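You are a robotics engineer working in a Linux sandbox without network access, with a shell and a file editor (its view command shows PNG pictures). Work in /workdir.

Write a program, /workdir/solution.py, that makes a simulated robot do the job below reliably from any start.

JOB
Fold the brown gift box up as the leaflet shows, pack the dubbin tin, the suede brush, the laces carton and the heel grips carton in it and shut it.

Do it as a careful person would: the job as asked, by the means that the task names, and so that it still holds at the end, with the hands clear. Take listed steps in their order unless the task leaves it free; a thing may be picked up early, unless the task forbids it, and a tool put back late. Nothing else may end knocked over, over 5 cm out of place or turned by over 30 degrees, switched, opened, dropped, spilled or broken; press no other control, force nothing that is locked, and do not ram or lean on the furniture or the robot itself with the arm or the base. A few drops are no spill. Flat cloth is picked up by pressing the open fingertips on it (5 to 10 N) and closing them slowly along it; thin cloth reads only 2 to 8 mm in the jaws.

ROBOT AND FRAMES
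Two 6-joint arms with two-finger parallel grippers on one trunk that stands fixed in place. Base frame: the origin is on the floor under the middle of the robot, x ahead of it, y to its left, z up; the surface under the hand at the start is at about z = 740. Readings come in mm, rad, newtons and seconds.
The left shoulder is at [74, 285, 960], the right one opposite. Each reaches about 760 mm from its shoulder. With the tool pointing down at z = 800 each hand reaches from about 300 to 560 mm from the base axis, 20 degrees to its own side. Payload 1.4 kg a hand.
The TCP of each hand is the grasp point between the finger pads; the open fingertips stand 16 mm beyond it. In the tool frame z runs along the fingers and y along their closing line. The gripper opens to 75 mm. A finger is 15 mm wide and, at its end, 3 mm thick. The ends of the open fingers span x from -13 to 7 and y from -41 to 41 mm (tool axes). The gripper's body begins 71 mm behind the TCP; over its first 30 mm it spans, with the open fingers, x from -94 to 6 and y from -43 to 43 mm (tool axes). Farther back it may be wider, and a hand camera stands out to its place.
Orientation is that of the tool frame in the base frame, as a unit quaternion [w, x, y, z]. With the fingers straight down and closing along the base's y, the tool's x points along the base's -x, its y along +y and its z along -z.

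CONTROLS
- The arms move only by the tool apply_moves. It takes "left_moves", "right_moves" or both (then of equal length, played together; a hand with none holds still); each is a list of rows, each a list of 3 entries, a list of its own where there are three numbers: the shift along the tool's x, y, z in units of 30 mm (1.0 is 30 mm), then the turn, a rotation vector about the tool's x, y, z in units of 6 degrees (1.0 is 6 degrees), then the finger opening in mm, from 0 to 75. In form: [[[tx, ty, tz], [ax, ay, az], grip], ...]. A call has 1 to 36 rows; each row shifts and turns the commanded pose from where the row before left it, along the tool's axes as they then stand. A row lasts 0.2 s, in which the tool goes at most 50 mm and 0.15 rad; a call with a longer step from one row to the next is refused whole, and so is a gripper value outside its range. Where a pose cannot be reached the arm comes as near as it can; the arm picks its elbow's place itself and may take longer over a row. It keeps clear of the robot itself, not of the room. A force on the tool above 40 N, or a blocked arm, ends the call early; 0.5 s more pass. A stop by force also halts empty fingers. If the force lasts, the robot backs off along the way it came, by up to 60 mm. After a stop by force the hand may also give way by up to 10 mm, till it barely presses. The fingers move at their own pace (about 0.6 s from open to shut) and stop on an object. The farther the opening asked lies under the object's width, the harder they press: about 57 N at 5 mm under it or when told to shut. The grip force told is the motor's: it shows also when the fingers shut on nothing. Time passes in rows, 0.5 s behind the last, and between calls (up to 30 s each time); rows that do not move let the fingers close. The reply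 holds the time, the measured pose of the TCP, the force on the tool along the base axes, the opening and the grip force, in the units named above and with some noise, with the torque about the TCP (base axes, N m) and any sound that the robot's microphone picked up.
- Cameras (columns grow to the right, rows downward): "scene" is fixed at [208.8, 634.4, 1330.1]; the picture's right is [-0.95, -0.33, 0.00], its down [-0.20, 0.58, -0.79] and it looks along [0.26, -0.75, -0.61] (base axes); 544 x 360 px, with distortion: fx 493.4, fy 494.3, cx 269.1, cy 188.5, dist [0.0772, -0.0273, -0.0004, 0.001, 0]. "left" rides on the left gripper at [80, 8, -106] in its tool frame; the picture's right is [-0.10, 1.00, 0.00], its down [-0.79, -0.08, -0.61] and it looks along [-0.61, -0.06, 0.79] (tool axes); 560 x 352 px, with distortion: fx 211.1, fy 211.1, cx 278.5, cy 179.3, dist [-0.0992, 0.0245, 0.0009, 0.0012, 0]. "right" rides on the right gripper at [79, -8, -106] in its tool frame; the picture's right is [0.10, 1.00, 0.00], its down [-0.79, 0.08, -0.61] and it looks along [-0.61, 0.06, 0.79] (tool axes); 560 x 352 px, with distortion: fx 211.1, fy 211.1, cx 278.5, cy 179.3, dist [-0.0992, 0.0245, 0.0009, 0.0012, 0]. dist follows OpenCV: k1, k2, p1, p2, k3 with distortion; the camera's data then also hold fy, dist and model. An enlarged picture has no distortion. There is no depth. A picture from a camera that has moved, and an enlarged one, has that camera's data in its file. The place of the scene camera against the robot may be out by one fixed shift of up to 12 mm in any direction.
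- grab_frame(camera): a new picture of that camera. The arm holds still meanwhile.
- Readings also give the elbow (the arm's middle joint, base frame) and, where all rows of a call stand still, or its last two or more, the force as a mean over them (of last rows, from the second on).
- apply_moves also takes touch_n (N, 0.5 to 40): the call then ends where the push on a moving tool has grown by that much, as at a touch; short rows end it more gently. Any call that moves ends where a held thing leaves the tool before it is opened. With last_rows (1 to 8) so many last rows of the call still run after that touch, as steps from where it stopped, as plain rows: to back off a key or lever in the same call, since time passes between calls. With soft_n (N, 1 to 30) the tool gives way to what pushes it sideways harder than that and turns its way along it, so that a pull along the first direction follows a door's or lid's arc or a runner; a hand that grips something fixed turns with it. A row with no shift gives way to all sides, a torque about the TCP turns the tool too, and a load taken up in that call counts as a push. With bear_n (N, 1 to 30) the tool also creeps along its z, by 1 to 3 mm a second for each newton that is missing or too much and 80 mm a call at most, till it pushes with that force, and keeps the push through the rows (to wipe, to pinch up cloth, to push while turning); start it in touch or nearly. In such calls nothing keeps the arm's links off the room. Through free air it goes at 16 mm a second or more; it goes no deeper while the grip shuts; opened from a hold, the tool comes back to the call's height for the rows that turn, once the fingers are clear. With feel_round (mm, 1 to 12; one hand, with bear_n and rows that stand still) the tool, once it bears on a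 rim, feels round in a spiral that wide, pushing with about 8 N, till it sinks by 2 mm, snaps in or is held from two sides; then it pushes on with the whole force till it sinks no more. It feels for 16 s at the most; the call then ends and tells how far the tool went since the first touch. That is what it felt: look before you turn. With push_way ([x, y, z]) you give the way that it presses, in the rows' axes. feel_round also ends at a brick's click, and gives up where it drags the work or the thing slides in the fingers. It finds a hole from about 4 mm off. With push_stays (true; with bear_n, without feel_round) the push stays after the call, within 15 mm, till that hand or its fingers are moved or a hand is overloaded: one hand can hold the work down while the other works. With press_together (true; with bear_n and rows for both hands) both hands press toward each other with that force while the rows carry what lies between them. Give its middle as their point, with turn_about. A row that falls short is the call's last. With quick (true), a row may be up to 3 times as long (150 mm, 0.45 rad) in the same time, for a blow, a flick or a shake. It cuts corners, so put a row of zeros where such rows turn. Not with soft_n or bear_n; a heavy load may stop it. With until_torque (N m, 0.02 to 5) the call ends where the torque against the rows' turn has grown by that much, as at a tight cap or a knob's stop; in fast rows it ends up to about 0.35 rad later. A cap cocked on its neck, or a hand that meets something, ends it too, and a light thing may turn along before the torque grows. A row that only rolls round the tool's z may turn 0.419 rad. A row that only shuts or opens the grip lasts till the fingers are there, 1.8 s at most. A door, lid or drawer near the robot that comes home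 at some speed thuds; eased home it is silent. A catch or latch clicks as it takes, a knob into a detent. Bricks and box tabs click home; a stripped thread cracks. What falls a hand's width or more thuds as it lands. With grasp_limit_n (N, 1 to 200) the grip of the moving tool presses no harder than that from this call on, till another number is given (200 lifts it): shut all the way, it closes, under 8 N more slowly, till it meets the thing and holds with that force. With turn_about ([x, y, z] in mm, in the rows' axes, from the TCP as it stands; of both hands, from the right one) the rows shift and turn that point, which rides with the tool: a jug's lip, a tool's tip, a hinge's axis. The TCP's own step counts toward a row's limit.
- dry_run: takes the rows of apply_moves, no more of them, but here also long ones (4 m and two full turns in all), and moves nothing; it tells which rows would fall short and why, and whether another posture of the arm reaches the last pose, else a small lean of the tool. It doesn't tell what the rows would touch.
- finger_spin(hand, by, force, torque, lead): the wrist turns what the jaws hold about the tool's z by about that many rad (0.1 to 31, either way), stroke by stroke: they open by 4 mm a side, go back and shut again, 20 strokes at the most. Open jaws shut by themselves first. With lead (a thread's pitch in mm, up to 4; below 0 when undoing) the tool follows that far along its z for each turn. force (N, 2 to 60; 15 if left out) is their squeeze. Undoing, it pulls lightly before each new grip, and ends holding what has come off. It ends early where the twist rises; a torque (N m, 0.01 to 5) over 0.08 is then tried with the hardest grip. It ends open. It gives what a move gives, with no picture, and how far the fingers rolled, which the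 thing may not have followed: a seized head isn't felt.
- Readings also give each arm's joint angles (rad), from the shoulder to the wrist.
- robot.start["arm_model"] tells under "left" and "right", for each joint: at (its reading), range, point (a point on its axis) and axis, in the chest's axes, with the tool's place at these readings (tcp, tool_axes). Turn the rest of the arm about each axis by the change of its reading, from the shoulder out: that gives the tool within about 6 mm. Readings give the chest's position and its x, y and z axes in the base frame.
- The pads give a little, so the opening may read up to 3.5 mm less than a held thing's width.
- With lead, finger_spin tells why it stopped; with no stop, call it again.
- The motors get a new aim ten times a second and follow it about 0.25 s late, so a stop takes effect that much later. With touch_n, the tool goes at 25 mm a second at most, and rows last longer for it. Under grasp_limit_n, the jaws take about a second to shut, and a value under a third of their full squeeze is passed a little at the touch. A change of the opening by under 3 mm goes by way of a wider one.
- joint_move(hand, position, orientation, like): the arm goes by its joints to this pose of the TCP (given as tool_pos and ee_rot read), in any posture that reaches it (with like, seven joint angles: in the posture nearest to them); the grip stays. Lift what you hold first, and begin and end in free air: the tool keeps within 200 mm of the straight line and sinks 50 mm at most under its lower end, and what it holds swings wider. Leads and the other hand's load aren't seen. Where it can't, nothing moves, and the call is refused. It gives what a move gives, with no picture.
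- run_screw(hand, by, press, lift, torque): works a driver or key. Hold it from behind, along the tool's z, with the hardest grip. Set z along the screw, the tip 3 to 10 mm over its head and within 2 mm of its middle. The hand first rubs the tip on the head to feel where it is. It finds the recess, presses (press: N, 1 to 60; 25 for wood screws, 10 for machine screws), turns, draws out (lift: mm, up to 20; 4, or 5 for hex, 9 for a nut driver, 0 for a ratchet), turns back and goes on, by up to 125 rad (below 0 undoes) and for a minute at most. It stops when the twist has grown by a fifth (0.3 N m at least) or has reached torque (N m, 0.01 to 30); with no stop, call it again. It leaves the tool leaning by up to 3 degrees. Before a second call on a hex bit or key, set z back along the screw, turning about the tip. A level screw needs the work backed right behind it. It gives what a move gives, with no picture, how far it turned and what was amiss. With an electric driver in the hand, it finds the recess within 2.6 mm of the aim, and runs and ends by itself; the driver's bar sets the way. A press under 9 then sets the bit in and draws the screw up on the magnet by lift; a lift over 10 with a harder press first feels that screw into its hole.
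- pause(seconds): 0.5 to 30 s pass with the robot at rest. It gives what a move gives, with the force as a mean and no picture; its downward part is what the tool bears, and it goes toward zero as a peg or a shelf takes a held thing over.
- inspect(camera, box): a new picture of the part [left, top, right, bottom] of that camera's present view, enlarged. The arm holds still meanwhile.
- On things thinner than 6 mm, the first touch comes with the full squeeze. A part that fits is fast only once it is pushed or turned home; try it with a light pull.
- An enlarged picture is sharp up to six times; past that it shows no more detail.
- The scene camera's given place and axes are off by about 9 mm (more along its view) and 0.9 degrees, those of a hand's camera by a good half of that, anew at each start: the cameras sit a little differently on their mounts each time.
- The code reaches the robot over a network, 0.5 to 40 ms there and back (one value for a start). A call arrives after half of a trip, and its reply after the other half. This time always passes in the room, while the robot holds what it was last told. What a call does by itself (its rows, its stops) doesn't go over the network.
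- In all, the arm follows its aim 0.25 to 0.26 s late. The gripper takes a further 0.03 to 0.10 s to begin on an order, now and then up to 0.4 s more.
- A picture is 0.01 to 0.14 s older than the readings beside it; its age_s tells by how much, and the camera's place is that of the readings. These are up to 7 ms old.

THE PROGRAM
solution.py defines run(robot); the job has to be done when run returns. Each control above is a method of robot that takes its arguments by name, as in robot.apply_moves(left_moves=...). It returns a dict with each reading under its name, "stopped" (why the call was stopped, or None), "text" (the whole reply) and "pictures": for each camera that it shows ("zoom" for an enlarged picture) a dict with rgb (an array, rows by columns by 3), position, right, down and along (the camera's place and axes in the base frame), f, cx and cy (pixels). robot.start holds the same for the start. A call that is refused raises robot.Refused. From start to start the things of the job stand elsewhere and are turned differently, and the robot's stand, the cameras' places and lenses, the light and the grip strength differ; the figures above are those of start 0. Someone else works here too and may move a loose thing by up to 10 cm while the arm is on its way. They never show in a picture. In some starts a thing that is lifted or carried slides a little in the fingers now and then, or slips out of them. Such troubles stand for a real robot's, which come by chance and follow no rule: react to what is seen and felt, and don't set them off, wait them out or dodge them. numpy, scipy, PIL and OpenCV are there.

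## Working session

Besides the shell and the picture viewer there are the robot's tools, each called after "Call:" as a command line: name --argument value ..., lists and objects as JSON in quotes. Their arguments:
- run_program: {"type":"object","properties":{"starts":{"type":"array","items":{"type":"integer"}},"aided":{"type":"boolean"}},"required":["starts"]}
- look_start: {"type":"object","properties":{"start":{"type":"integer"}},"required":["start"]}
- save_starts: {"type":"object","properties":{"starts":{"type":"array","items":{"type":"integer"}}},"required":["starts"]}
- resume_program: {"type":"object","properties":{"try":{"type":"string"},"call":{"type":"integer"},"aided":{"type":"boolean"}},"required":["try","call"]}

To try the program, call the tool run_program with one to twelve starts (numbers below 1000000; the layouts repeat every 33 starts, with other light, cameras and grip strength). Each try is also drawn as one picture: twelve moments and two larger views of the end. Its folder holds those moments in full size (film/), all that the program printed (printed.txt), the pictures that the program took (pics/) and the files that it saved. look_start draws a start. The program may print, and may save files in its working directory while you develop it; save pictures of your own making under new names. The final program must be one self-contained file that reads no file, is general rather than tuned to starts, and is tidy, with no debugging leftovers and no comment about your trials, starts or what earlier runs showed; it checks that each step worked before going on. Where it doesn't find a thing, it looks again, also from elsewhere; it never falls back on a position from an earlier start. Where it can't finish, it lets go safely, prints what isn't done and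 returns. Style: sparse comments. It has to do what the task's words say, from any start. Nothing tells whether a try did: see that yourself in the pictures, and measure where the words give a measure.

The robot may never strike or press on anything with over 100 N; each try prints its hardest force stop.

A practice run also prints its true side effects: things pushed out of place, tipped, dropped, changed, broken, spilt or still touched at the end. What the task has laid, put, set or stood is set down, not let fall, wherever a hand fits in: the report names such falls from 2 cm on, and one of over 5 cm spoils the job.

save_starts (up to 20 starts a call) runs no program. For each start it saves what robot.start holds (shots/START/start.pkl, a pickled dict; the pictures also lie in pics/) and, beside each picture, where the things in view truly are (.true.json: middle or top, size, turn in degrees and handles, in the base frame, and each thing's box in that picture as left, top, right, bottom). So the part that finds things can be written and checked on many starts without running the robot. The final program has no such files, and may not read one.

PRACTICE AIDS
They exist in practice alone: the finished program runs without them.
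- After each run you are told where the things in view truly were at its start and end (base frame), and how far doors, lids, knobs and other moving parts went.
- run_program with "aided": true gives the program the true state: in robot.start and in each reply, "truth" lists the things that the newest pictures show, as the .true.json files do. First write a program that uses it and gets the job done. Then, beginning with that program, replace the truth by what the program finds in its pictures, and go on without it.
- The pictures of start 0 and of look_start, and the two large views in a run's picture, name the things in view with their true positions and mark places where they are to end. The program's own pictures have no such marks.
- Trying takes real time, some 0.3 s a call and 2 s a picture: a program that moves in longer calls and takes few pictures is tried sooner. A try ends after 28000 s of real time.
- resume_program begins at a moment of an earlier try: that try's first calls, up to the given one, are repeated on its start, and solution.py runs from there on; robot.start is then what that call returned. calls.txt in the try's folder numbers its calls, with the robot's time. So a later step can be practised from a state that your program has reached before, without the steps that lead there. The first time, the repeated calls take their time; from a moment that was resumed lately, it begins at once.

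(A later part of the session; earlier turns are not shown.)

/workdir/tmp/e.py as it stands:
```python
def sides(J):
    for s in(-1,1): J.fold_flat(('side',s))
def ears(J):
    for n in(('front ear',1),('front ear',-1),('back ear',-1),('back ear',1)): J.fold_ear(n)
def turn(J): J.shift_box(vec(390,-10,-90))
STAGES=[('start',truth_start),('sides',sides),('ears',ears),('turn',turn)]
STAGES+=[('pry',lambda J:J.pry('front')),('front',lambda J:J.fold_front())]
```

```bash
cd /workdir; cat src/model.py src/motion.py src/plan.py src/world.py
```

```text
# ---------------------------------------------------------------- the box

# Box frame: origin under the middle of the base, x toward the lid, y to the left, z up.
TABLE, CARD = 740.0, 3.0


def mirrored(half):
    return half + [(u, -v) for u, v in half[::-1]]


# name: parent, a point of the crease, its axis, outline on the flat blank
PANELS = {
    "base": (None, (0, 0), (0, 0), mirrored([(67.5, 101.5), (-67.5, 101.5)])),
    "front": ("base", (-67.5, 0), (0, 1), mirrored([(-67.5, 101.5), (-110.5, 101.5)])),
    "rim": ("front", (-110.5, 0), (0, 1), mirrored([(-110.5, 97.8), (-117.4, 97.5)])),
    "inner": ("rim", (-117.4, 0), (0, 1), mirrored([(-117.4, 97.5), (-156.4, 94.5), (-156.4, 72.5), (-159.4, 70.5),
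                                                    (-159.4, 39.5), (-156.4, 37.2)])),
    "back": ("base", (67.5, 0), (0, -1), mirrored([(110.5, 100.2), (67.5, 100.2)])),
    "lid": ("back", (110.5, 0), (0, -1), mirrored([(235.5, 97), (110.5, 97)])),
    "flap": ("lid", (235.5, 0), (0, -1), mirrored([(269.5, 80.1), (235.5, 90.8)])),
}
for _s in (1, -1):
    for _name, _parent, _point, _axis, _outline in (
            ("side", "base", (0, 101.5), (_s, 0), [(64.2, 101.5), (64.2, 142.6), (-64.2, 142.6), (-64.2, 101.5)]),
            ("front ear", ("side", _s), (-64.2, 123), (0, 1),
             [(-64.2, 103.5), (-64.2, 141.1), (-99.5, 141.1), (-118.7, 130.7), (-118.7, 103.5)]),
            ("back ear", ("side", _s), (64.2, 123), (0, -1),
             [(64.2, 103.5), (113.7, 103.5), (113.7, 130.6), (94.2, 141.1), (64.2, 141.1)]),
            ("wing", "lid", (173, 97), (_s, 0),
             [(228, 97), (214, 130.8), (154, 130.8), (140, 124), (130, 117.3), (122.6, 110.5), (118, 103.7),
              (116.3, 97)])):
        PANELS[_name, _s] = (_parent, (_point[0], _point[1] * _s), _axis, [(u, v * _s) for u, v in _outline][::_s])
SLOTS = [[(-57.7, 37.2 * s), (-57.7, 73.5 * s), (-62.5, 73.5 * s), (-62.5, 37.2 * s)] for s in (1, -1)]


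def panel_pose(name, angles):
    """Takes points of the flat blank to where the folds (degrees) put that panel, in the box frame."""
    parent, point, axis, _ = PANELS[name]
    if parent is None:
        return np.eye(4)
    return panel_pose(parent, angles) @ about((*point, CARD / 2), (*axis, 0), angles.get(name, 0.0))


# ---------------------------------------------------------------- pictures

class View:
    def __init__(self, pic):
        self.rgb = pic["rgb"]
        u, _, vt = np.linalg.svd(np.array([pic["right"], pic["down"], pic["along"]], float).T)
        self.T = pose(u @ vt, pic["position"])
        self.f = vec(pic["f"], pic.get("fy", pic["f"]))
        self.c = vec(pic["cx"], pic["cy"])
        self.dist = np.array(pic.get("dist", np.zeros(5)), float)
        self.size = vec(self.rgb.shape[1], self.rgb.shape[0])
        self.mask = self._tones = None

    def tones(self):
        """Log brightness, two log colour ratios, and the mask."""
        if self._tones is None:
            r, g, b = np.log(self.rgb.astype(np.float32) + 6).transpose(2, 0, 1)
            mask = np.zeros_like(r) if self.mask is None else self.mask.astype(np.float32)
            self._tones = np.dstack([0.4 * r + 0.45 * g + 0.15 * b, r - g, g - b, mask])
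        return self._tones

    def pixels(self, P, T=None):
        T = self.T if T is None else T
        d = (np.asarray(P, float) - T[:3, 3]) @ T[:3, :3]
        z = np.maximum(d[..., 2], 1e-3)
        x, y = d[..., 0] / z, d[..., 1] / z
        k1, k2, p1, p2, _ = self.dist
        r2 = np.minimum(x * x + y * y, 4.0)
        k = 1 + k1 * r2 + k2 * r2 * r2
        return np.stack([x * k + 2 * p1 * x * y + p2 * (r2 + 2 * x * x),
                         y * k + p1 * (r2 + 2 * y * y) + 2 * p2 * x * y], -1) * self.f + self.c

    def rays(self, px):
        d = (np.asarray(px, float) - self.c) / self.f
        x, y = d[..., 0], d[..., 1]
        k1, k2, p1, p2, _ = self.dist
        for _ in range(12 if k1 else 0):
            r2 = x * x + y * y
            k = 1 + k1 * r2 + k2 * r2 * r2
            x, y = ((d[..., 0] - 2 * p1 * x * y - p2 * (r2 + 2 * x * x)) / k,
                    (d[..., 1] - p1 * (r2 + 2 * y * y) - 2 * p2 * x * y) / k)
        return np.stack([x, y, np.ones_like(x)], -1) @ self.T[:3, :3].T

    def on_level(self, px, z):
        d = self.rays(px)
        return self.T[:3, 3] + d * ((z - self.T[2, 3]) / d[..., 2])[..., None]

    def inside(self, px, margin=0):
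        return ((px > margin) & (px < self.size - 1 - margin)).all(-1)


# ---------------------------------------------------------------- motion

STIFF = vec(80, 80, 80, 10, 10, 10)                 # N m / rad
STICK = np.radians([0.3, 1.15, 1.0, 1.5, 1.4, 1.7])  # lag of each joint behind its aim, from friction
TIP = 16.0


class Trouble(Exception):
    pass


def jacobian(hand, q, point):
    s = SIDE[hand]
    axes = (-s * EZ, EY, EY, EY, s * EX, s * EZ)
    return np.array([np.cross(F[:3, :3] @ a, point - F[:3, 3]) for F, a in zip(arm_frames(hand, q), axes)]).T


def strain(hand, q, step):
    """How far the joints' aims have to lead for the step's force."""
    return jacobian(hand, q, move_pts(step.T, step.at)).T @ step.force / 1000 / STIFF if step.force.any() else 0 * q


class Step:
    """One row: the tool's true pose, the opening, and the force that the tool is to exert at a point of it."""

    def __init__(self, T, grip, force=(0, 0, 0), at=(0, 0, TIP)):
        self.T, self.grip, self.force, self.at = T, float(grip), np.array(force, float), np.array(at, float)

    def moved(self, T):
        return Step(T @ self.T, self.grip, T[:3, :3] @ self.force, self.at)

    def slack(self, lift=0.0):
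        return Step(pose(p=lift * EZ) @ self.T, self.grip, at=self.at)

    def toward(self, other, t):
        return Step(blend(self.T, other.T, t), self.grip + t * (other.grip - self.grip),
                    self.force + t * (other.force - self.force), self.at + t * (other.at - self.at))


class Arm:
    def __init__(self, hand, reading):
        self.hand = hand
        self.offset = np.zeros(6)  # true joint angles less the read ones
        self.mount = None
        self.update(reading)
        self.resync()
        self.travel = np.zeros(6)

    def resync(self):
        self.aim = self.read.copy()
        self.q_goal = self.q.copy()
        self.goal = Step(self.true(), min(self.width, 75))
        self.way, self.trim = np.zeros(6), np.zeros(6)

    def update(self, r):
        h = self.hand
        w, x, y, z = r[h + "_ee_rot"]
        self.q = np.array(r[h + "_joint angles"])[[0, 1, 3, 4, 5, 6]]
        self.read = pose(Rotation.from_quat([x, y, z, w]).as_matrix(), r[h + "_tool_pos"])
        self.q += joints_for(h, self.read)[0] - self.q if abs(joints_for(h, self.read)[0] - self.q).max() < 0.02 else 0
        self.width = r[h + "_gripper_width"]
        self.force = np.array(r[h + "_ft_force"])

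    def true(self):
        return arm_frames(self.hand, self.q + self.offset)[-1]

    def set_offset(self, offset):
        self.offset = offset
        self.goal = Step(arm_frames(self.hand, self.q_goal + offset)[-1], self.goal.grip, self.goal.force, self.goal.at)

    def room(self, T):
        """How far the joints stay from their limits at a true pose of the tool."""
        q, room = joints_for(self.hand, T)
        q = q - self.offset
        return min(room + 0.05, (q - LOW).min(), (HIGH - q).min())

    def aim_for(self, step):
        """The pose to command so that friction and the wanted force leave the tool at the step's pose."""
        q = joints_for(self.hand, step.T)[0] - self.offset
        self.way = np.clip(self.way + (q - self.q_goal) / math.radians(0.12), -1, 1)
        self.travel += abs(q - self.q_goal)
        self.trim *= np.exp(-abs(q - self.q_goal) / math.radians(8))
        self.q_goal, self.goal = q, step
        q = q + STICK * self.way + self.trim + strain(self.hand, q + self.offset, step)
        return arm_frames(self.hand, np.clip(q, LOW + 0.01, HIGH - 0.01))[-1]


class Rig:
    def __init__(self, robot):
        self.robot = robot
        self.arm = {h: Arm(h, robot.start) for h in HANDS}
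        self.last = robot.start
        self.slips = 0

    def note(self, reading):
        self.last = reading
        for arm in self.arm.values():
            arm.update(reading)

    def play(self, left=None, right=None, **options):
        paths = {h: p for h, p in (("left", left), ("right", right)) if p}
        count = max(len(p) for p in paths.values())
        for h, path in paths.items():
            if min(self.arm[h].room(s.T) for s in path) < -0.005:
                raise Trouble(f"the {h} hand cannot reach")
        rows, origin = {h: [] for h in paths}, []
        for k in range(count):
            steps = {h: p[min(k, len(p) - 1)] for h, p in paths.items()}
            aims = {h: self.arm[h].aim_for(s) for h, s in steps.items()}
            parts = max(math.ceil(max(d / 48, a / 8.3, 0.01)) for d, a in (gap(self.arm[h].aim, aims[h]) for h in paths))
            origin += [k] * parts
            for h in paths:
                arm = self.arm[h]
                first = arm.aim
                for i in range(parts):
                    T = blend(first, aims[h], (i + 1) / parts)
                    D = inv(arm.aim) @ T
                    rows[h].append([(D[:3, 3] / 30).tolist(), (np.degrees(logr(D[:3, :3])) / 6).tolist(), steps[h].grip])
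                    arm.aim = T
        for k in range(0, len(origin), 36):
            self.note(self.robot.apply_moves(**{h + "_moves": r[k:k + 36] for h, r in rows.items()}, **options))
            why = self.last["stopped"]
            if why:
                for h in paths:
                    self.arm[h].resync()
                if "left the tool" not in why:
                    raise Trouble(why)
                self.slips += 1
                done = origin[min(k + int(re.search(r"row (\d+)", self.last["text"]).group(1)), len(origin)) - 1]
                return self.play(**{h: p[min(done, len(p) - 1):] for h, p in paths.items()}, **options)
        return self.last

    def line(self, hand, *steps, speed=30.0, turn=6.0):
        """Rows from the arm's present goal through the steps."""
        out, a = [], self.arm[hand].goal
        for b in steps:
            d, ang = gap(a.T, b.T)
            n = math.ceil(max(d / speed, ang / turn, np.linalg.norm(b.force - a.force) / 4, 1))
            out += [a.toward(b, (i + 1) / n) for i in range(n)]
            a = b
        return out

    def go(self, hand, *steps, **pace):
        return self.play(**{hand: self.line(hand, *steps, **pace)})

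    def grip(self, hand, width, limit):
        arm = self.arm[hand]
        arm.goal = Step(arm.goal.T, width, arm.goal.force, arm.goal.at)
        self.note(self.robot.apply_moves(**{hand + "_moves": [[[0, 0, 0], [0, 0, 0], float(width)]]}, grasp_limit_n=limit))
        if self.last["stopped"]:
            arm.resync()

    def settle(self, hand, within=0.8, tries=3):
        """In free air: takes out what the joints have fallen short of the goal."""
        arm = self.arm[hand]
        for _ in range(tries):
            if np.linalg.norm(move_pts(arm.true(), arm.goal.at) - move_pts(arm.goal.T, arm.goal.at)) < within:
                return
            miss = arm.q_goal - arm.q
            far = abs(miss) > np.radians([0.05, 0.05, 0.05, 0.12, 0.12, 0.3])
            turned = far & (miss * arm.way < 0)
            arm.trim = np.where(turned, -(arm.trim + miss), np.where(far, arm.trim + miss, arm.trim))
            arm.way = np.where(far, np.sign(miss), arm.way)
            self.play(**{hand: [arm.goal]})


# ---------------------------------------------------------------- room to move

# Balls (x, y, z, radius) on a finger, on the tool, on the wrist and on the forearm.
FINGER = np.array([(x, thick / 2, z, thick / 2) for z, thick, slant, count in (
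    (14.5, 3, -4, 2), (5, 5, -13, 2), (-5, 7, -21, 3), (-16, 10, -28, 3), (-27, 14, -35, 3), (-39, 19, -45, 4), (-54, 24, -60, 4))
                   for x in np.linspace(slant + thick / 2, 6 - thick / 2, count)])
ON_TOOL = np.array([(x, y, -82, 13) for x in (-84, -57, -30, -4) for y in (-38, 0, 38)]
                   + [(-44, 0, z, 32) for z in (-115, -140, -166)]
                   + [(10, 0, -120, 10), (35, 0, -120, 10), (60, 0, -120, 10), (88, 0, -116, 22)], float)
ON_WRIST = np.array([(45, 0, -74, 33), (75, 0, -74, 33), (0, 0, -37, 36), (0, 0, 0, 44)], float)
ON_FOREARM = np.array([(245 * t, 0, 60 * t, 38) for t in (0, 0.2, 0.4, 0.6, 0.8)], float)
RADII = np.r_[FINGER[:, 3], FINGER[:, 3], ON_TOOL[:, 3], ON_WRIST[:, 3], ON_FOREARM[:, 3]]
ON_FINGER = np.arange(len(RADII)) < 2 * len(FINGER)
ON_CAMERA = np.r_[np.zeros(2 * len(FINGER)), ON_TOOL[:, 0] > 0, np.zeros(len(ON_WRIST) + len(ON_FOREARM))] > 0
BOUNDS = np.array([(*o.min(0), 0, *o.max(0), CARD) for o in OUTLINES]).reshape(-1, 2, 3)


def hull(hand, q, grip):
    frames = arm_frames(hand, q)
    finger = FINGER[:, :3] + (0, grip / 2, 0)
    return np.r_[move_pts(frames[-1], np.r_[finger, finger * (1, -1, 1), ON_TOOL[:, :3]]),
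                 move_pts(frames[3], ON_WRIST[:, :3]), move_pts(frames[2], ON_FOREARM[:, :3])]


def hull_at(hand, step):
    return hull(hand, joints_for(hand, step.T)[0], step.grip)


def apart(A, B):
    """The least gap between any of the hulls A and the hull B."""
    return (cdist(np.reshape(A, (-1, 3)), B).reshape(-1, len(RADII), len(RADII)) - RADII[:, None] - RADII).min()


def from_trunk(P):
    return np.where(P[:, 2] < 1000, P[:, 0] - RADII - np.where(ON_CAMERA, 135, 172), 99).min()


class Room:
    """What stands in the way of an arm: card, blocks (pose, corners), the table and the trunk."""

    def __init__(self, box, angles, blocks):
        card = list(zip(box @ all_panel_poses(angles), BOUNDS))
        self.frames = np.array([inv(T) for T, _ in card + blocks])
        self.bounds = np.array([b for _, b in card + blocks], float)
        self.lying = [k for k, (T, b) in enumerate(card) if move_pts(T, b)[:, 2].max() < TABLE + 6]

    def clearance(self, P, touching=None):
        """With touching, a list of panels, the fingers may touch these and whatever lies on the table."""
        local = P @ self.frames[:, :3, :3].transpose(0, 2, 1) + self.frames[:, None, :3, 3]
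        out = np.maximum(self.bounds[:, None, 0] - local, local - self.bounds[:, None, 1])
        d = np.linalg.norm(np.maximum(out, 0), axis=2) + np.minimum(out.max(2), 0) - RADII
        level = P[:, 2] - TABLE - RADII
        if touching is not None:
            d[np.ix_(self.lying + [NAMES.index(n) for n in touching], ON_FINGER)], level[ON_FINGER] = 99, 99
        return min(d.min(), level.min(), from_trunk(P))


class Trial:
    """Steps tried out on the model: merit is above 0 if the arm can do them, and grows with the room to spare."""

    def __init__(self, arm, steps, room, touching):
        hand, joints = arm.hand, []
        self.merit = 10.0
        for step in steps:
            self.merit = min(self.merit, math.degrees(arm.room(step.T)) - 2)
            if self.merit <= 0:
                return
        for step in steps:
            q = joints_for(hand, step.T)[0]
            aim = q + strain(hand, q, step)
            joints.append((q, aim, step.grip))
            self.merit = min(self.merit, math.degrees(np.minimum(aim - arm.offset - LOW, HIGH - aim + arm.offset).min()) - 1)
            if self.merit <= 0:
                return
        self.true = np.array([hull(hand, q, grip) for q, _, grip in joints])
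        self.aimed = np.array([hull(hand, aim, grip) for _, aim, grip in joints])
        self.merit = min(self.merit, *(room.clearance(P, touching) - 3 for P in self.true), *map(from_trunk, self.aimed))

    def beside(self, other):
        """The same for these steps while the other arm stands at its first."""
        return min(apart(self.true, other.true[0]) - 12, apart(self.aimed, other.aimed[0]) - 24,
                   apart(self.aimed, other.true[0]) - 4)


def raised(hand, T, lift):
    """That much higher, and drawn in toward the shoulder if it has to be."""
    inward = unit((vec(60, 300 * SIDE[hand], 0) - T[:3, 3]) * (1, 1, 0))
    for back in range(0, 80, 10):
        out = pose(p=lift * EZ + back * inward) @ T
        if joints_for(hand, out)[1] > 0.03:
            break
    return out


def by_joints(hand, a, b, degrees=5.0):
    qa, qb = joints_for(hand, a.T)[0], joints_for(hand, b.T)[0]
    n = math.ceil(max(np.degrees(abs(qb - qa) / (0.8, 1, 1, 1.4, 1.4, 1.6)).max() / degrees, 1))
    return [Step(arm_frames(hand, qa + (qb - qa) * (i + 1) / n)[-1], b.grip, at=b.at) for i in range(n - 1)] + [b]


def rest_step(hand):
    return Step(pose(DOWN, (270, 290 * SIDE[hand], 900)), 75)


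# ---------------------------------------------------------------- what is known of the arms and the box

FOLDS = NAMES[1:]
JOINT_DOUBT = vec(1.2, 1.5, 2.0, 3.0, 2.5, 2.5)  # degrees, fixed for a start
PLAY_DOUBT = vec(0.35, 0.25, 0.3, 0.8, 0.7, 0.9)  # degrees, changes as a joint moves


class World:
    """A Kalman filter over the joints' errors, the box's place and its folds."""

    def __init__(self, rig, place, doubt):
        self.rig = rig
        self.mean = np.r_[np.zeros(24), place, np.zeros(len(FOLDS))]
        self.cov = np.diag(np.r_[JOINT_DOUBT, PLAY_DOUBT, JOINT_DOUBT, PLAY_DOUBT, doubt, np.zeros(len(FOLDS))] ** 2)

    @property
    def place(self):
        return self.mean[24:27].copy()

    @property
    def box(self):
        return self.box_at(self.place)

    @staticmethod
    def box_at(place):
        return pose(rot(EZ, place[2]), (place[0], place[1], TABLE))

    @property
    def angles(self):
        return dict(zip(FOLDS, self.mean[27:]))

    def crease(self, name):
        """x along the crease, y the way its panel lies when flat, z the way it rises."""
        parent, point, axis, _ = PANELS[name]
        a = vec(*axis, 0)
        return self.box @ panel_pose(parent, self.angles) @ pose(np.c_[a, np.cross(EZ, a), EZ], (*point, CARD / 2))

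    def loosen(self, shift, turn):
        self.cov[24:27, 24:27] += np.diag(vec(shift, shift, turn) ** 2)

    def moved_to(self, box_in_tool, tool):
        box = tool @ box_in_tool
        self.mean[24:27] = box[0, 3], box[1, 3], heading(box[:3, 0])
        self.loosen(9, 4)

    def expect(self, name, angle, doubt=0.0):
        k = 27 + FOLDS.index(name)
        self.mean[k], self.cov[k], self.cov[:, k] = angle, 0, 0
        self.cov[k, k] = doubt ** 2

    def age(self, hand):
        arm, k = self.rig.arm[hand], 6 + 12 * HANDS.index(hand)
        keep = np.ones(len(self.mean))
        keep[k:k + 6] = 0.97 * np.exp(-np.degrees(arm.travel) / 12)
        arm.travel = np.zeros(6)
        self.mean *= keep
        self.cov *= np.outer(keep, keep)
        self.cov[k:k + 6, k:k + 6] += np.diag(PLAY_DOUBT ** 2 * (1 - keep[k:k + 6] ** 2))

    def picture(self, hand):
        arm = self.rig.arm[hand]
        reply = self.rig.robot.grab_frame(camera=hand)
        view = View(reply["pictures"][hand])
        if arm.mount is None:
            arm.mount, quality = camera_mount(view, inv(arm.read) @ view.T, arm.width)
            print("mount", hand, arm.mount[:3, 3], quality)
        view.mask = finger_mask(view, view.T @ inv(arm.mount), arm.width)
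        self.reply = reply
        return view

    def look(self, hand, panels=None, least=0.33):
        arm, k = self.rig.arm[hand], 12 * HANDS.index(hand)
        view = self.picture(hand)
        self.age(hand)
        free = [j for j in range(27, len(self.mean)) if self.cov[j, j] > 0.01]
        pick = np.eye(len(self.mean))
        A = np.r_[pick[k:k + 6] + pick[k + 6:k + 12], pick[24:27], pick[free]]
        S = A @ self.cov @ A.T
        L, known = np.linalg.cholesky(S), self.angles

        def scene(z):
            y = A @ self.mean + L @ z
            camera = arm_frames(hand, arm.q + np.radians(y[:6]))[-1] @ arm.mount
            return [inv(self.box_at(y[6:9])) @ camera], {**known, **{FOLDS[j - 27]: a for j, a in zip(free, y[9:])}}

        fit = Fit([view], scene, np.full(len(S), 1.3), panels)
        self.fit, self.view, self.seen = fit, view, scene(fit.x)
        if fit.count < 25 or fit.quality < least:
            return False
        left = np.linalg.inv(np.eye(len(S)) + 0.5 * (fit.H - np.eye(len(S))) / 1.3 ** 2)
        gain = self.cov @ A.T @ np.linalg.inv(S)
        self.mean += gain @ L @ fit.x
        self.cov -= gain @ (S - L @ left @ L.T) @ gain.T
        for i, h in enumerate(HANDS):
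            self.rig.arm[h].set_offset(np.radians(self.mean[12 * i:12 * i + 6] + self.mean[12 * i + 6:12 * i + 12]))
        return True
```

```bash
cd /workdir; cat src/fit.py src/kin.py; cat dev.py; cat rr.sh b.sh
```

```text
# ---------------------------------------------------------------- fitting the card to pictures

def in_polygon(pts, poly):
    x, y = pts[..., 0, None], pts[..., 1, None]
    a, b = poly, np.roll(poly, -1, 0)
    cross = (a[:, 1] > y) != (b[:, 1] > y)
    at = a[:, 0] + (y - a[:, 1]) * (b[:, 0] - a[:, 0]) / np.where(a[:, 1] == b[:, 1], 1, b[:, 1] - a[:, 1])
    return (cross & (x < at)).sum(-1) % 2 == 1


NAMES = list(PANELS)
OUTLINES = [np.array(PANELS[n][3], float) for n in NAMES]


def card_marks(step=9.0):
    """Points along the cuts and creases: place, outward direction, panel, and the crease's panel or -1."""
    marks = []
    for k, outline in [*enumerate(OUTLINES), *((0, np.array(s)) for s in SLOTS)]:
        hole = len(outline) == 4 and k == 0 and abs(outline[0, 0]) < 60
        for a, b in zip(outline, np.roll(outline, -1, 0)):
            length = np.linalg.norm(b - a)
            if length < 7:
                continue
            out = vec(b[1] - a[1], a[0] - b[0]) / length
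            if in_polygon((a + b) / 2 + 0.3 * out, outline) != hole:
                out = -out
            n = max(1, round((length - 3) / step))
            for t in (np.arange(n) + 0.5) / n:
                p = a + (b - a) * (1.5 + t * (length - 3)) / length
                beyond = [j for j, o in enumerate(OUTLINES) if j != k and in_polygon(p + 0.5 * out, o)]
                if not beyond:
                    marks.append((*p, *out, k, -1))
                elif PANELS[NAMES[beyond[0]]][0] == NAMES[k]:
                    marks.append((*p, *out, k, beyond[0]))
    return np.array(marks)


MARKS = card_marks()


def all_panel_poses(angles):
    out = {}
    for name, (parent, point, axis, _) in PANELS.items():
        out[name] = np.eye(4) if parent is None else out[parent] @ about(
            (*point, CARD / 2), (*axis, 0), angles.get(name, 0.0))
    return np.array([out[n] for n in NAMES])


def finger_mask(view, tool, width):
    """Where the hand's own fingers and body stand in its picture."""
    mask = np.zeros(view.rgb.shape[:2], np.uint8)
    parts = [[(x, y, z) for x in (8, -95) for y in (-50, 50) for z in (-68, -80)]]
    for s in (1, -1):
        parts.append([(x, s * (width / 2 + y), z) for z, xs, ys in (
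            (18, (-8, 7), (-2, 5)), (-25, (-45, 8), (-2, 14)), (-72, (-95, 8), (-2, 28))) for x in xs for y in ys])
    for part in parts:
        px = view.pixels(move_pts(tool, part))
        cv2.fillConvexPoly(mask, cv2.convexHull(np.clip(px, -5e3, 5e3).astype(np.int32)), 1)
    return cv2.dilate(mask, np.ones((5, 5), np.uint8))


class Sight:
    """The marks of the card as one picture should show them, and how well it shows them at each sideways shift."""

    SUB = 2

    def __init__(self, view, camera, angles, reach, panels=None):
        frames = all_panel_poses(angles)
        eye = camera[:3, 3]
        m = MARKS if panels is None else MARKS[np.isin(MARKS[:, 4], [NAMES.index(n) for n in panels])]
        k, child = m[:, 4].astype(int), m[:, 5].astype(int)
        local_eye = np.einsum("nji,nj->ni", frames[:, :3, :3], eye - frames[:, :3, 3])
        to_eye = local_eye[k] - np.c_[m[:, :2], np.full(len(m), CARD / 2)]
        facing = (to_eye[:, :2] * m[:, 2:4]).sum(1) / np.linalg.norm(to_eye, axis=1)
        crease = child >= 0
        face = (facing > 0.12) & ~crease
        height = np.where(face, CARD / 2, np.where(to_eye[:, 2] > 0, CARD, 0))
        local = np.c_[m[:, :2], height, np.ones(len(m))]
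        P = np.einsum("nij,nj->ni", frames[k], local)[:, :3]
        bent = np.array([abs(angles.get(n, 0.0)) for n in NAMES])[child]
        keep = ~crease | ((bent < 30) & (to_eye[:, 2] > 0.15 * np.linalg.norm(to_eye, axis=1)))
        for j, F in enumerate(frames):
            q, e = (P - F[:3, 3]) @ F[:3, :3], local_eye[j]
            with np.errstate(divide="ignore", invalid="ignore"):
                t = (CARD / 2 - q[:, 2]) / (e[2] - q[:, 2])
            hit = (t > 0) & (t < 1) & (k != j) & (abs(q[:, 2] - CARD / 2) > 2)
            if hit.any():
                keep[hit] &= ~in_polygon((q[hit] + t[hit, None] * (e - q[hit]))[:, :2], OUTLINES[j])

        def shifted(d):
            return view.pixels(P + np.einsum("nij,nj->ni", frames[k][:, :3, :3], d), camera) - px

        px = view.pixels(P, camera)
        along = shifted(np.c_[-m[:, 3], m[:, 2], 0 * k] * 0.1) * 10
        scale = np.linalg.norm(along, axis=1) + 1e-9
        normal = along[:, ::-1] * (1, -1) / scale[:, None]
        wide = abs((shifted(np.where(crease[:, None], np.c_[m[:, 2:4], 0 * k] * 4.5, EZ * CARD)) * normal).sum(1))
        keep &= view.inside(px, 4) & ((P - eye) @ camera[:3, 2] > 25) & (scale > 0.12)
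        keep &= (~crease | (wide > 1.0))
        if view.mask is not None:
            at = np.clip(px, 0, view.size - 1).astype(int)
            keep &= view.mask[at[:, 1], at[:, 0]] == 0
        self.view, self.reach = view, reach
        self.k, self.local, self.px, self.normal = k[keep], local[keep], px[keep], normal[keep]
        self.crease, self.face = crease[keep], face[keep]
        self.score = self.scores(along[keep], wide[keep]) if keep.any() else np.zeros((0, 2 * reach * self.SUB + 1))

    def scores(self, along, wide):
        view, sub, pad = self.view, self.SUB, 14
        s = np.arange(-(self.reach + pad) * sub, (self.reach + pad) * sub + 1) / sub
        length = np.clip(4 * np.linalg.norm(along, axis=1), 3, 9)
        t = np.linspace(-1, 1, 7)[None, :, None] * (along * (length / np.linalg.norm(along, axis=1))[:, None])[:, None]
        grid = (self.px[:, None, None] + t[:, :, None] + s[:, None] * self.normal[:, None, None]).astype(np.float32)
        grid = grid.reshape(-1, len(s), 2)
        strip = cv2.remap(view.tones(), grid, None, cv2.INTER_LINEAR, borderValue=(0, 0, 0, 1))
        strip = strip.reshape(len(self.px), 7, len(s), 4).mean(1)
        total = np.cumsum(strip, 1)
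        rows, mid = np.arange(len(strip))[:, None], np.arange(pad * sub, len(s) - pad * sub)[None]

        def mean(lo, hi):
            lo, hi = (np.round(np.broadcast_to(x, len(strip)) * sub).astype(int)[:, None] for x in (lo, hi))
            return (total[rows, mid + hi] - total[rows, mid + lo - 1]) / (hi - lo + 1)[..., None]

        half = np.clip(wide / 2, 0.5, 7)
        core = np.maximum(half - 0.5, 0.5) * np.where(self.crease, 0.7, 1)
        near, far = half + 0.8, half + np.where(self.crease, 1.8 + 0.7 * half, 2.3)
        middle, left, right = mean(-core, core), mean(-far, -near), mean(near, far)
        dl, dr = left[..., 0] - middle[..., 0], right[..., 0] - middle[..., 0]
        dark = np.maximum(0.75 * np.minimum(dl, dr) + 0.25 * np.minimum(np.maximum(dl, dr), 3 * np.minimum(dl, dr)), 0)
        a, b = mean(-2, -0.5), mean(0.5, 2)
        slope = (mean(3, 5) - mean(0.5, 2.5) + mean(-2.5, -0.5) - mean(-5, -3)) / 2
        jump = np.linalg.norm((b - a - slope)[..., :3] * (1, 1.5, 1.5), axis=-1)
        level = np.where(self.crease, 0.03, np.where(self.face, np.clip(0.04 * wide, 0.04, 0.2), 0.05))[:, None]
        r = np.where((self.crease | self.face)[:, None], dark, jump) / level
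        score = r * r / (1 + r * r) * (0.8 + 0.2 * r / np.maximum(ndimage.maximum_filter1d(r, 13, 1), 1e-6)) ** 3
        return (score * (np.maximum(left[..., 3], right[..., 3]) < 0.05)).astype(np.float32)

    def shifts(self, camera, angles):
        P = np.einsum("nij,nj->ni", all_panel_poses(angles)[self.k], self.local)[:, :3]
        return ((self.view.pixels(P, camera) - self.px) * self.normal).sum(1)


def climb(score, J, prior_at, x, widths):
    """Moves x (in units of its prior spread) so that the shifts J x sit on peaks of the score rows."""
    s = (np.arange(score.shape[1]) - score.shape[1] // 2) / Sight.SUB
    for width in widths:
        for _ in range(3):
            w = score * np.exp(-0.5 * ((s - (J @ x)[:, None]) / width) ** 2)
            mass = w.sum(1) + 1e-9
            target = w @ s / mass
            weight = np.minimum(mass / (Sight.SUB * min(width, 1.5) * 1.5), 1) ** 2 / (0.5 + width) ** 2
            H = (J.T * weight) @ J + np.eye(len(x))
            x = np.linalg.solve(H, (J.T * weight) @ target + prior_at)
    return x, H


def score_at(score, shifts):
    at = np.clip(np.round(shifts * Sight.SUB).astype(int) + score.shape[1] // 2, 0, score.shape[1] - 1)
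    return score[np.arange(len(score)), at]


class Fit:
    """Finds the parameters for which scene(x) = (camera poses in the box frame, folds) matches the pictures."""

    def __init__(self, views, scene, spread, panels=None, tries=6000):
        spread = np.array(spread, float)
        rng = np.random.default_rng(0)
        x = np.zeros(len(spread))
        for stage, reach in enumerate((None, 8, 5)):
            cameras, angles = scene(x * spread)
            if reach is None:
                probe = [Sight(v, c, angles, 1, panels) for v, c in zip(views, cameras)]
                swing = np.linalg.norm(self.slopes(probe, scene, x, spread), axis=1)
                reach = int(np.clip(2.8 * np.percentile(swing, 80), 6, 45)) if len(swing) else 6
            sights = [Sight(v, c, angles, reach, panels) for v, c in zip(views, cameras)]
            score = np.concatenate([s.score for s in sights])
            J = self.slopes(sights, scene, x, spread)
            if len(score) < 4:
                self.x, self.H, self.count, self.quality, self.sights = x * spread, np.eye(len(x)), 0, 0.0, []
                self.sigma = spread
                return
            score -= 0.7 * score.mean(1, keepdims=True)
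            peaks = np.maximum(score, 0)
            if stage == 0:
                step = self.search(score, peaks, J, rng, tries, reach)
            else:
                step, H = climb(peaks, J, -x, np.zeros(len(x)), (2.5, 1.5, 1) if stage == 1 else (1.2, 0.8))
            x = x + step
        self.x, self.H, self.sights = x * spread, H, sights
        self.sigma = np.sqrt(np.diag(np.linalg.inv(H))) * spread
        self.hits = score_at(ndimage.maximum_filter1d(peaks, 3, 1), J @ step)
        self.k = np.concatenate([s.k for s in sights])
        self.count, self.quality = len(self.hits), float(self.hits.mean())

    @staticmethod
    def slopes(sights, scene, x, spread):
        columns = []
        for d in np.eye(len(x)) * 0.02:
            cameras, angles = scene((x + d) * spread)
            columns.append(np.concatenate([s.shifts(c, angles) for s, c in zip(sights, cameras)]) / 0.02)
        return np.array(columns).T

    @staticmethod
    def search(score, peaks, J, rng, tries, reach):
        n = J.shape[1]
        X, value = rng.normal(size=(tries, n)) * 1.1, None
        for blur, noise in ((reach / 9, 0.35), (reach / 14, 0.18), (reach / 22, 0.08), (reach / 30, 0)):
            soft = ndimage.gaussian_filter1d(score, max(blur, 0.7) * Sight.SUB, axis=1) * max(blur / 1.2, 1)
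            value = score_at(soft, X @ J.T).sum(1) - 0.25 * (X * X).sum(1)
            X = X[np.argsort(-value)[:60]]
            if noise:
                X = np.concatenate([X, np.repeat(X, tries // 120, 0) + noise * rng.normal(size=(tries // 120 * 60, n))])
        ends = [climb(peaks, J, np.zeros(n), x, (3, 2, 1.2))[0] for x in X[:48:6]]
        return max(ends, key=lambda x: score_at(score, J @ x).sum() - 0.25 * x @ x)


# Outline of a finger: (z, x) of the slanted edge of its inner face, (z, thickness) of its straight edge.
FINGER_SLANT = np.array([(-32, -38.9), (-24, -33.4), (-16, -28.2), (-8, -23.2), (0, -18), (6, -12.9), (10, -9.3),
                         (13, -6.7)])
FINGER_BACK = np.array([(-54, 24.2), (-46, 22.3), (-38, 19), (-30, 15.6), (-22, 12.3), (-14, 9), (-6, 6.8), (0, 5.7),
                        (6, 4.7), (10, 3.9)])


def camera_mount(view, mount, width):
    """The camera's true pose on the tool, from the outline of the fingers in its picture, and how well it fits."""
    marks = []
    for s in (1, -1):
        marks += [((x, s * width / 2, z), (d, 0, 1), -EX)
                  for (z, x), d in zip(FINGER_SLANT, np.gradient(*FINGER_SLANT.T[::-1]))]
        marks += [((6, s * (width / 2 + y), z), (0, s * d, 1), s * EY)
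                  for (z, y), d in zip(FINGER_BACK, np.gradient(*FINGER_BACK.T[::-1]))]
        marks.append(((6, s * (width / 2 + 1.3), 16), EY, EX))
    P, along, outward = np.array(marks).transpose(1, 0, 2)

    def camera(x):
        return mount @ pose(rotv(np.radians(x[:3] * 0.5)), x[3:] * (4, 4, 7))

    x = np.zeros(6)
    for reach in (40, 6):
        px = view.pixels(P, camera(x))
        t = view.pixels(P + 0.1 * along, camera(x)) - px
        t /= np.linalg.norm(t, axis=1)[:, None]
        n = t[:, ::-1] * (1, -1)
        n *= np.sign(((view.pixels(P + 0.1 * outward, camera(x)) - px) * n).sum(1))[:, None]
        s = np.arange(-2 * reach - 4, 2 * reach + 5) / 2
        grid = px[:, None, None] + vec(-1.2, 0, 1.2)[:, None, None] * t[:, None, None] + s[:, None] * n[:, None, None]
        strip = cv2.remap(view.tones(), grid.reshape(-1, len(s), 2).astype(np.float32), None, cv2.INTER_LINEAR)
        strip = strip.reshape(len(P), 3, len(s), 4).mean(1)
        light = np.exp(strip[..., 0])
        warm = light * (0.5 + strip[..., 1] + strip[..., 2])
        r = np.maximum(2 * (warm[:, 6:-2] - warm[:, 2:-6]) / (light[:, 8:] + light[:, :-8]), 0)
        score = r / (r + 0.3) * (r / np.maximum(ndimage.maximum_filter1d(r, 9, 1), 1e-6)) ** 4
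        J = np.array([((view.pixels(P, camera(x + d)) - px) * n).sum(1) / 0.02 for d in np.eye(6) * 0.02]).T
        score, J = np.tile(score, (5, 1)), np.tile(J, (5, 1))
        if reach > 6:
            step = Fit.search(score - 0.7 * score.mean(1, keepdims=True), 2 * score, J, np.random.default_rng(0), 6000,
                              reach)
        else:
            step = climb(2 * score, J, -x, np.zeros(6), (2, 1.2, 0.8))[0]
        x = x + step
    return camera(x), float(score_at(score, J @ step).mean())
import math
import re
from itertools import product

import cv2
import numpy as np
from scipy import ndimage
from scipy.optimize import least_squares
from scipy.spatial.distance import cdist
from scipy.spatial.transform import Rotation

# ---------------------------------------------------------------- geometry

EX, EY, EZ = np.eye(3)
DOWN = np.diag([-1.0, 1.0, -1.0])
HANDS = ("left", "right")
SIDE = {"left": 1, "right": -1}
OTHER = {"left": "right", "right": "left"}


def vec(*a):
    return np.array(a, float)


def unit(v):
    return np.asarray(v, float) / np.linalg.norm(v)


def rotv(v):
    return cv2.Rodrigues(np.asarray(v, float))[0]


def logr(R):
    return Rotation.from_matrix(R).as_rotvec()


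def rot(axis, deg):
    return rotv(unit(axis) * math.radians(deg))


def pose(R=None, p=None):
    T = np.eye(4)
    if R is not None:
        T[:3, :3] = R
    if p is not None:
        T[:3, 3] = p
    return T


def inv(T):
    return pose(T[:3, :3].T, -T[:3, :3].T @ T[:3, 3])


def move_pts(T, P):
    return np.asarray(P, float) @ T[:3, :3].T + T[:3, 3]


def about(point, axis, deg):
    R = rot(axis, deg)
    return pose(R, np.asarray(point, float) - R @ point)


def blend(A, B, t):
    return pose(A[:3, :3] @ rotv(t * logr(A[:3, :3].T @ B[:3, :3])), A[:3, 3] + t * (B[:3, 3] - A[:3, 3]))


def gap(A, B):
    return np.linalg.norm(A[:3, 3] - B[:3, 3]), math.degrees(np.linalg.norm(logr(A[:3, :3].T @ B[:3, :3])))


def wrap(deg):
    return (deg + 180) % 360 - 180


def heading(v):
    return math.degrees(math.atan2(v[1], v[0]))


# ---------------------------------------------------------------- arm model

LOW = vec(-2.583, -1.535, 0.035, -1.535, 0.035, -2.059)
HIGH = vec(2.583, 2.059, 3.054, 1.535, 3.106, 2.059)
UPPER, FORE, FORE_BEND = 264.0, math.hypot(245, 60), math.atan2(60, 245)


def arm_frames(hand, q):
    """Frames of the six links and of the tool; at home they all have the base's axes."""
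    s = SIDE[hand]
    axes = (-s * EZ, EY, EY, EY, s * EX, s * EZ)
    steps = ((60, 300 * s, 960), (20, 0, 0), (0, 0, 264), (245, 0, 60), (0, 0, -74), (0, 0, 0))
    home = (0, 0, math.pi / 2, math.pi / 2, math.pi / 2, 0)
    T, out = np.eye(4), []
    for axis, step, a, a0 in zip(axes, steps, q, home):
        T = T @ pose(rotv(axis * (a - a0)), step)
        out.append(T)
    return out + [T @ pose(DOWN, (-44, 0, -166.3))]


def joints_for(hand, T):
    """Joint angles for a tool pose, and the least room to a limit (rad; below 0 if out of reach)."""
    s = SIDE[hand]
    x, z = T[:3, 0], T[:3, 2]
    w = T[:3, 3] - 44 * x - 166.3 * z - vec(60, 300 * s, 960)
    yaw = math.atan2(w[1], w[0])
    out, n = vec(math.cos(yaw), math.sin(yaw), 0), vec(-math.sin(yaw), math.cos(yaw), 0)
    pitch = math.atan2(-z @ out, -z[2])
    r, h = w @ out - 20 + 74 * math.sin(pitch), w[2] + 74 * math.cos(pitch)
    c = (r * r + h * h - UPPER ** 2 - FORE ** 2) / (2 * UPPER * FORE)
    bend = math.acos(min(max(c, -1), 1))
    q2 = math.pi / 2 - math.atan2(h, r) - math.atan2(FORE * math.sin(bend), UPPER + FORE * math.cos(bend))
    q3 = bend + FORE_BEND
    lean = math.asin(min(max(z @ n, -1), 1))
    local = (rotv(EZ * yaw) @ rotv(EY * pitch) @ rotv(EX * lean)).T @ -x
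    q = vec(-s * yaw, q2, q3, pitch - q2 - q3 + math.pi, math.pi / 2 + s * lean, s * math.atan2(local[1], local[0]))
    return q, min((q - LOW).min(), (HIGH - q).min(), (0.97 - c) * 3)
"""Development harness: logs every call."""
import pickle, atexit, time
import numpy as np
np.set_printoptions(precision=1,suppress=True,linewidth=170)
class Logged:
    def __init__(s,robot):
        s.r=robot; s.start=robot.start; s.Refused=robot.Refused; s.log=[('start',{},robot.start,None)]; s.extra=None; s.n=0; s.n0=0; s.meta={}
    def __getattr__(s,name):
        f=getattr(s.r,name)
        def call(**kw):
            s.n+=1
            r=f(**kw)
            s.log.append((name,kw,r,s.extra() if s.extra else None)); return r
        return call
    def save(s): pickle.dump([('skip',{},{},None)]*s.n0+s.log,open('log.pkl','wb')); pickle.dump(s.meta,open('meta.pkl','wb'))
def true_box(truth,pose,rot,EZ):
    b=[t for t in truth if t['name']=='brown gift box']
    if not b: return None
    b=b[0]
    return pose(rot(EZ,b['yaw']+90),(b['centre'][0],b['centre'][1],740))
SHORT={'left side':'Ls','right side':'Rs','left front ear':'Lfe','right front ear':'Rfe','left back ear':'Lbe','right back ear':'Rbe','front wall':'fw','wall top':'wt','inner wall':'iw','back wall':'bw','lid':'lid','lid flap':'flap','left lid wing':'Lw','right lid wing':'Rw'}
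def tsum(r):
    out=[]
    for t in r.get('truth') or []:
        n=t['name']
        if n=='brown gift box': out.append(f"box{[int(x) for x in t['centre']]}y{t['yaw']+90:.0f}t{t['tilt']}")
        elif n.startswith('brown') and 'now' in t and abs(t['now'])>0.5: out.append(f"{SHORT[n[15:]]}={t['now']:.0f}")
    return ' '.join(out)
cd /workdir; d=$(ls -dt runs/* | head -1); grep -v " look " $d/printed.txt | sed -E 's/ at \[[^]]*\]//; s/ +/ /g' | cut -c1-${2:-150} | head -${1:-60}
cd /workdir; (for f in $(cat order.txt); do cat src/$f.py; done; cat tmp/head.py ${1:-tmp/e.py}) > solution.py; python3 -m py_compile solution.py
```

```bash
cd /workdir; sh rr.sh 48 220 | tail -40; ls runs/048_start4 runs/048_start4/pics | head -60; cat pm.py
```

```text
resumed pry 183
way front left 10.0 {'flip': 1, 'lean': 0} [45. 0. 3.] [-0.4 0.4 -0.8]
195 sweep err [4.8 6.8 2.6] F [-6.8 -0.4 -3.1] w 32.1 2.5 box[392, -4, 741]y-89t0 iw=12 wt=23 fw=16 Rbe=84 Lbe=83 Lfe=84 Rfe=81 Rs=77
197 sweep err [17.2 4.2 3.9] F [-8.2 -9.1 -1.1] w 31.9 1.3 box[392, -4, 741]y-89t0 iw=7 wt=16 Rbe=84 fw=88 Lbe=83 Rs=77 Lfe=89 Rfe=89
199 sweep err [20.2 3.2 -1.7] F [-8.5 -7.5 5.2] w 31.9 1.0 box[392, -4, 741]y-89t0 iw=15 wt=40 Rbe=84 fw=92 Lbe=83 Lfe=115 Rs=78 Rfe=100
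201 sweep err [ 1.8 3.7 -15. ] F [2.8 0.6 7.9] w 31.5 0.1 box[392, -4, 741]y-89t0 iw=43 wt=98 fw=88 Rbe=84 Rfe=90 Lfe=90 Lbe=83 Rs=90 Ls=90
204 back err [ 1.6 -5.7 -1.1] F [-0. -1. -4.3] w 31.7 0.0 box[392, -4, 741]y-89t0 Rbe=84 iw=25 wt=56 Lbe=83 fw=49 Rs=85 Rfe=82 Ls=86
206 again err [ 2.6 -2.5 -0.6] F [1.3 0.8 2.1] w 55.6 0.1 box[392, -4, 741]y-89t0 wt=56 Rbe=84 iw=25 fw=49 Lbe=83 Rs=85 Rfe=82 Lfe=85
208 again err [ 5.1 -2.9 1.1] F [-4.3 -8.6 0.4] w 55.6 0.1 box[392, -4, 741]y-89t0 iw=25 wt=56 fw=49 Rbe=84 Lbe=83 Rfe=82 Lfe=85 Rs=84
210 again err [-15.6 2.4 -16.4] F [-5.9 -5.8 3.7] w 55.9 1.2 box[392, -4, 741]y-89t0 iw=25 wt=68 fw=18 Rbe=84 Rfe=82 Lfe=85 Lbe=83 Rs=84
212 tuck err [-30.4 -9. -27.7] F [-7.3 -7.7 3.7] w 39.3 0.3 box[392, -4, 741]y-89t0 fw=25 wt=58 iw=25 Rbe=84 Rfe=82 Lfe=85 Lbe=83 Rs=84
214 tuck err [-25.5 -9. -10. ] F [-7. -5.6 4. ] w 23.9 5.5 box[392, -4, 741]y-89t0 fw=47 wt=54 iw=22 Rbe=84 Rfe=82 Lfe=85 Lbe=83 Rs=84
216 tuck err [-13.2 -8.9 2.5] F [-6.1 -6.5 4.5] w 12.6 13.5 box[392, -4, 741]y-89t0 wt=30 fw=68 iw=14 Rfe=85 Rbe=84 Lfe=86 Lbe=83 Rs=82
218 squeeze err [-1.8 -7.8 2. ] F [-0.1 1. -2.9] w 2.1 50.8 box[392, -4, 741]y-89t0 fw=90 iw=5 Rfe=90 Rbe=84 Lfe=90 Lbe=83 Rs=82
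CKPT front call 222
runs/048_start4:
calls.txt
ck_front_222_400.7.pkl
film
film.png
log.pkl
meta.pkl
pics
printed.txt
solution.py

runs/048_start4/pics:
226_left.json
226_left.png
230_left.json
230_left.png
237_left.json
237_left.png
239_left.json
239_left.png
241_left.json
241_left.png
243_left.json
243_left.png
247_left.json
247_left.png
249_left.json
249_left.png
251_left.json
251_left.png
253_left.json
253_left.png
255_left.json
255_left.png
257_left.json
257_left.png
259_left.json
259_left.png
261_left.json
261_left.png
264_left.json
264_left.png
# pm.py run ncol scale calls... : montage of logged pictures by call number (a:b ranges allowed)
import sys,pickle,glob,os,numpy as np,cv2
from PIL import Image
run=sys.argv[1]
if run=='-': run=max(glob.glob('/workdir/runs/*'),key=os.path.getmtime)
else: run=sorted(glob.glob(f'/workdir/runs/{run}*'))[0]
L=pickle.load(open(run+'/log.pkl','rb')); ncol=int(sys.argv[2]); sc=float(sys.argv[3]); ks=[]
for a in sys.argv[4:] or [f'1:{len(L)}']:
    ks+=list(range(*map(int,a.split(':')))) if ':' in a else [int(a)]
ims=[]
for k in ks:
    if k<len(L):
      for n,p in (L[k][2].get('pictures') or {}).items():
        im=np.ascontiguousarray(p['rgb']); f=sc*560/im.shape[1]; im=cv2.resize(im,None,fx=f,fy=f,interpolation=cv2.INTER_AREA if f<1 else cv2.INTER_CUBIC)
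        cv2.putText(im,f"{k} {L[k][1].get('camera','')}",(4,14),0,.5,(255,255,0),1,cv2.LINE_AA); ims.append(im)
h=max(i.shape[0] for i in ims); w=max(i.shape[1] for i in ims); M=np.zeros(((len(ims)+ncol-1)//ncol*h,ncol*w,3),np.uint8)
for k,i in enumerate(ims): M[k//ncol*h:k//ncol*h+i.shape[0],k%ncol*w:k%ncol*w+i.shape[1]]=i
Image.fromarray(M).save('/workdir/tmp/m.png'); print(run,len(ims))
```

```bash
cd /workdir; ./py pm.py 048 3 1.0 195 197 199 201 204 206 208 210 218
```

```text
/workdir/runs/048_start4 9
```

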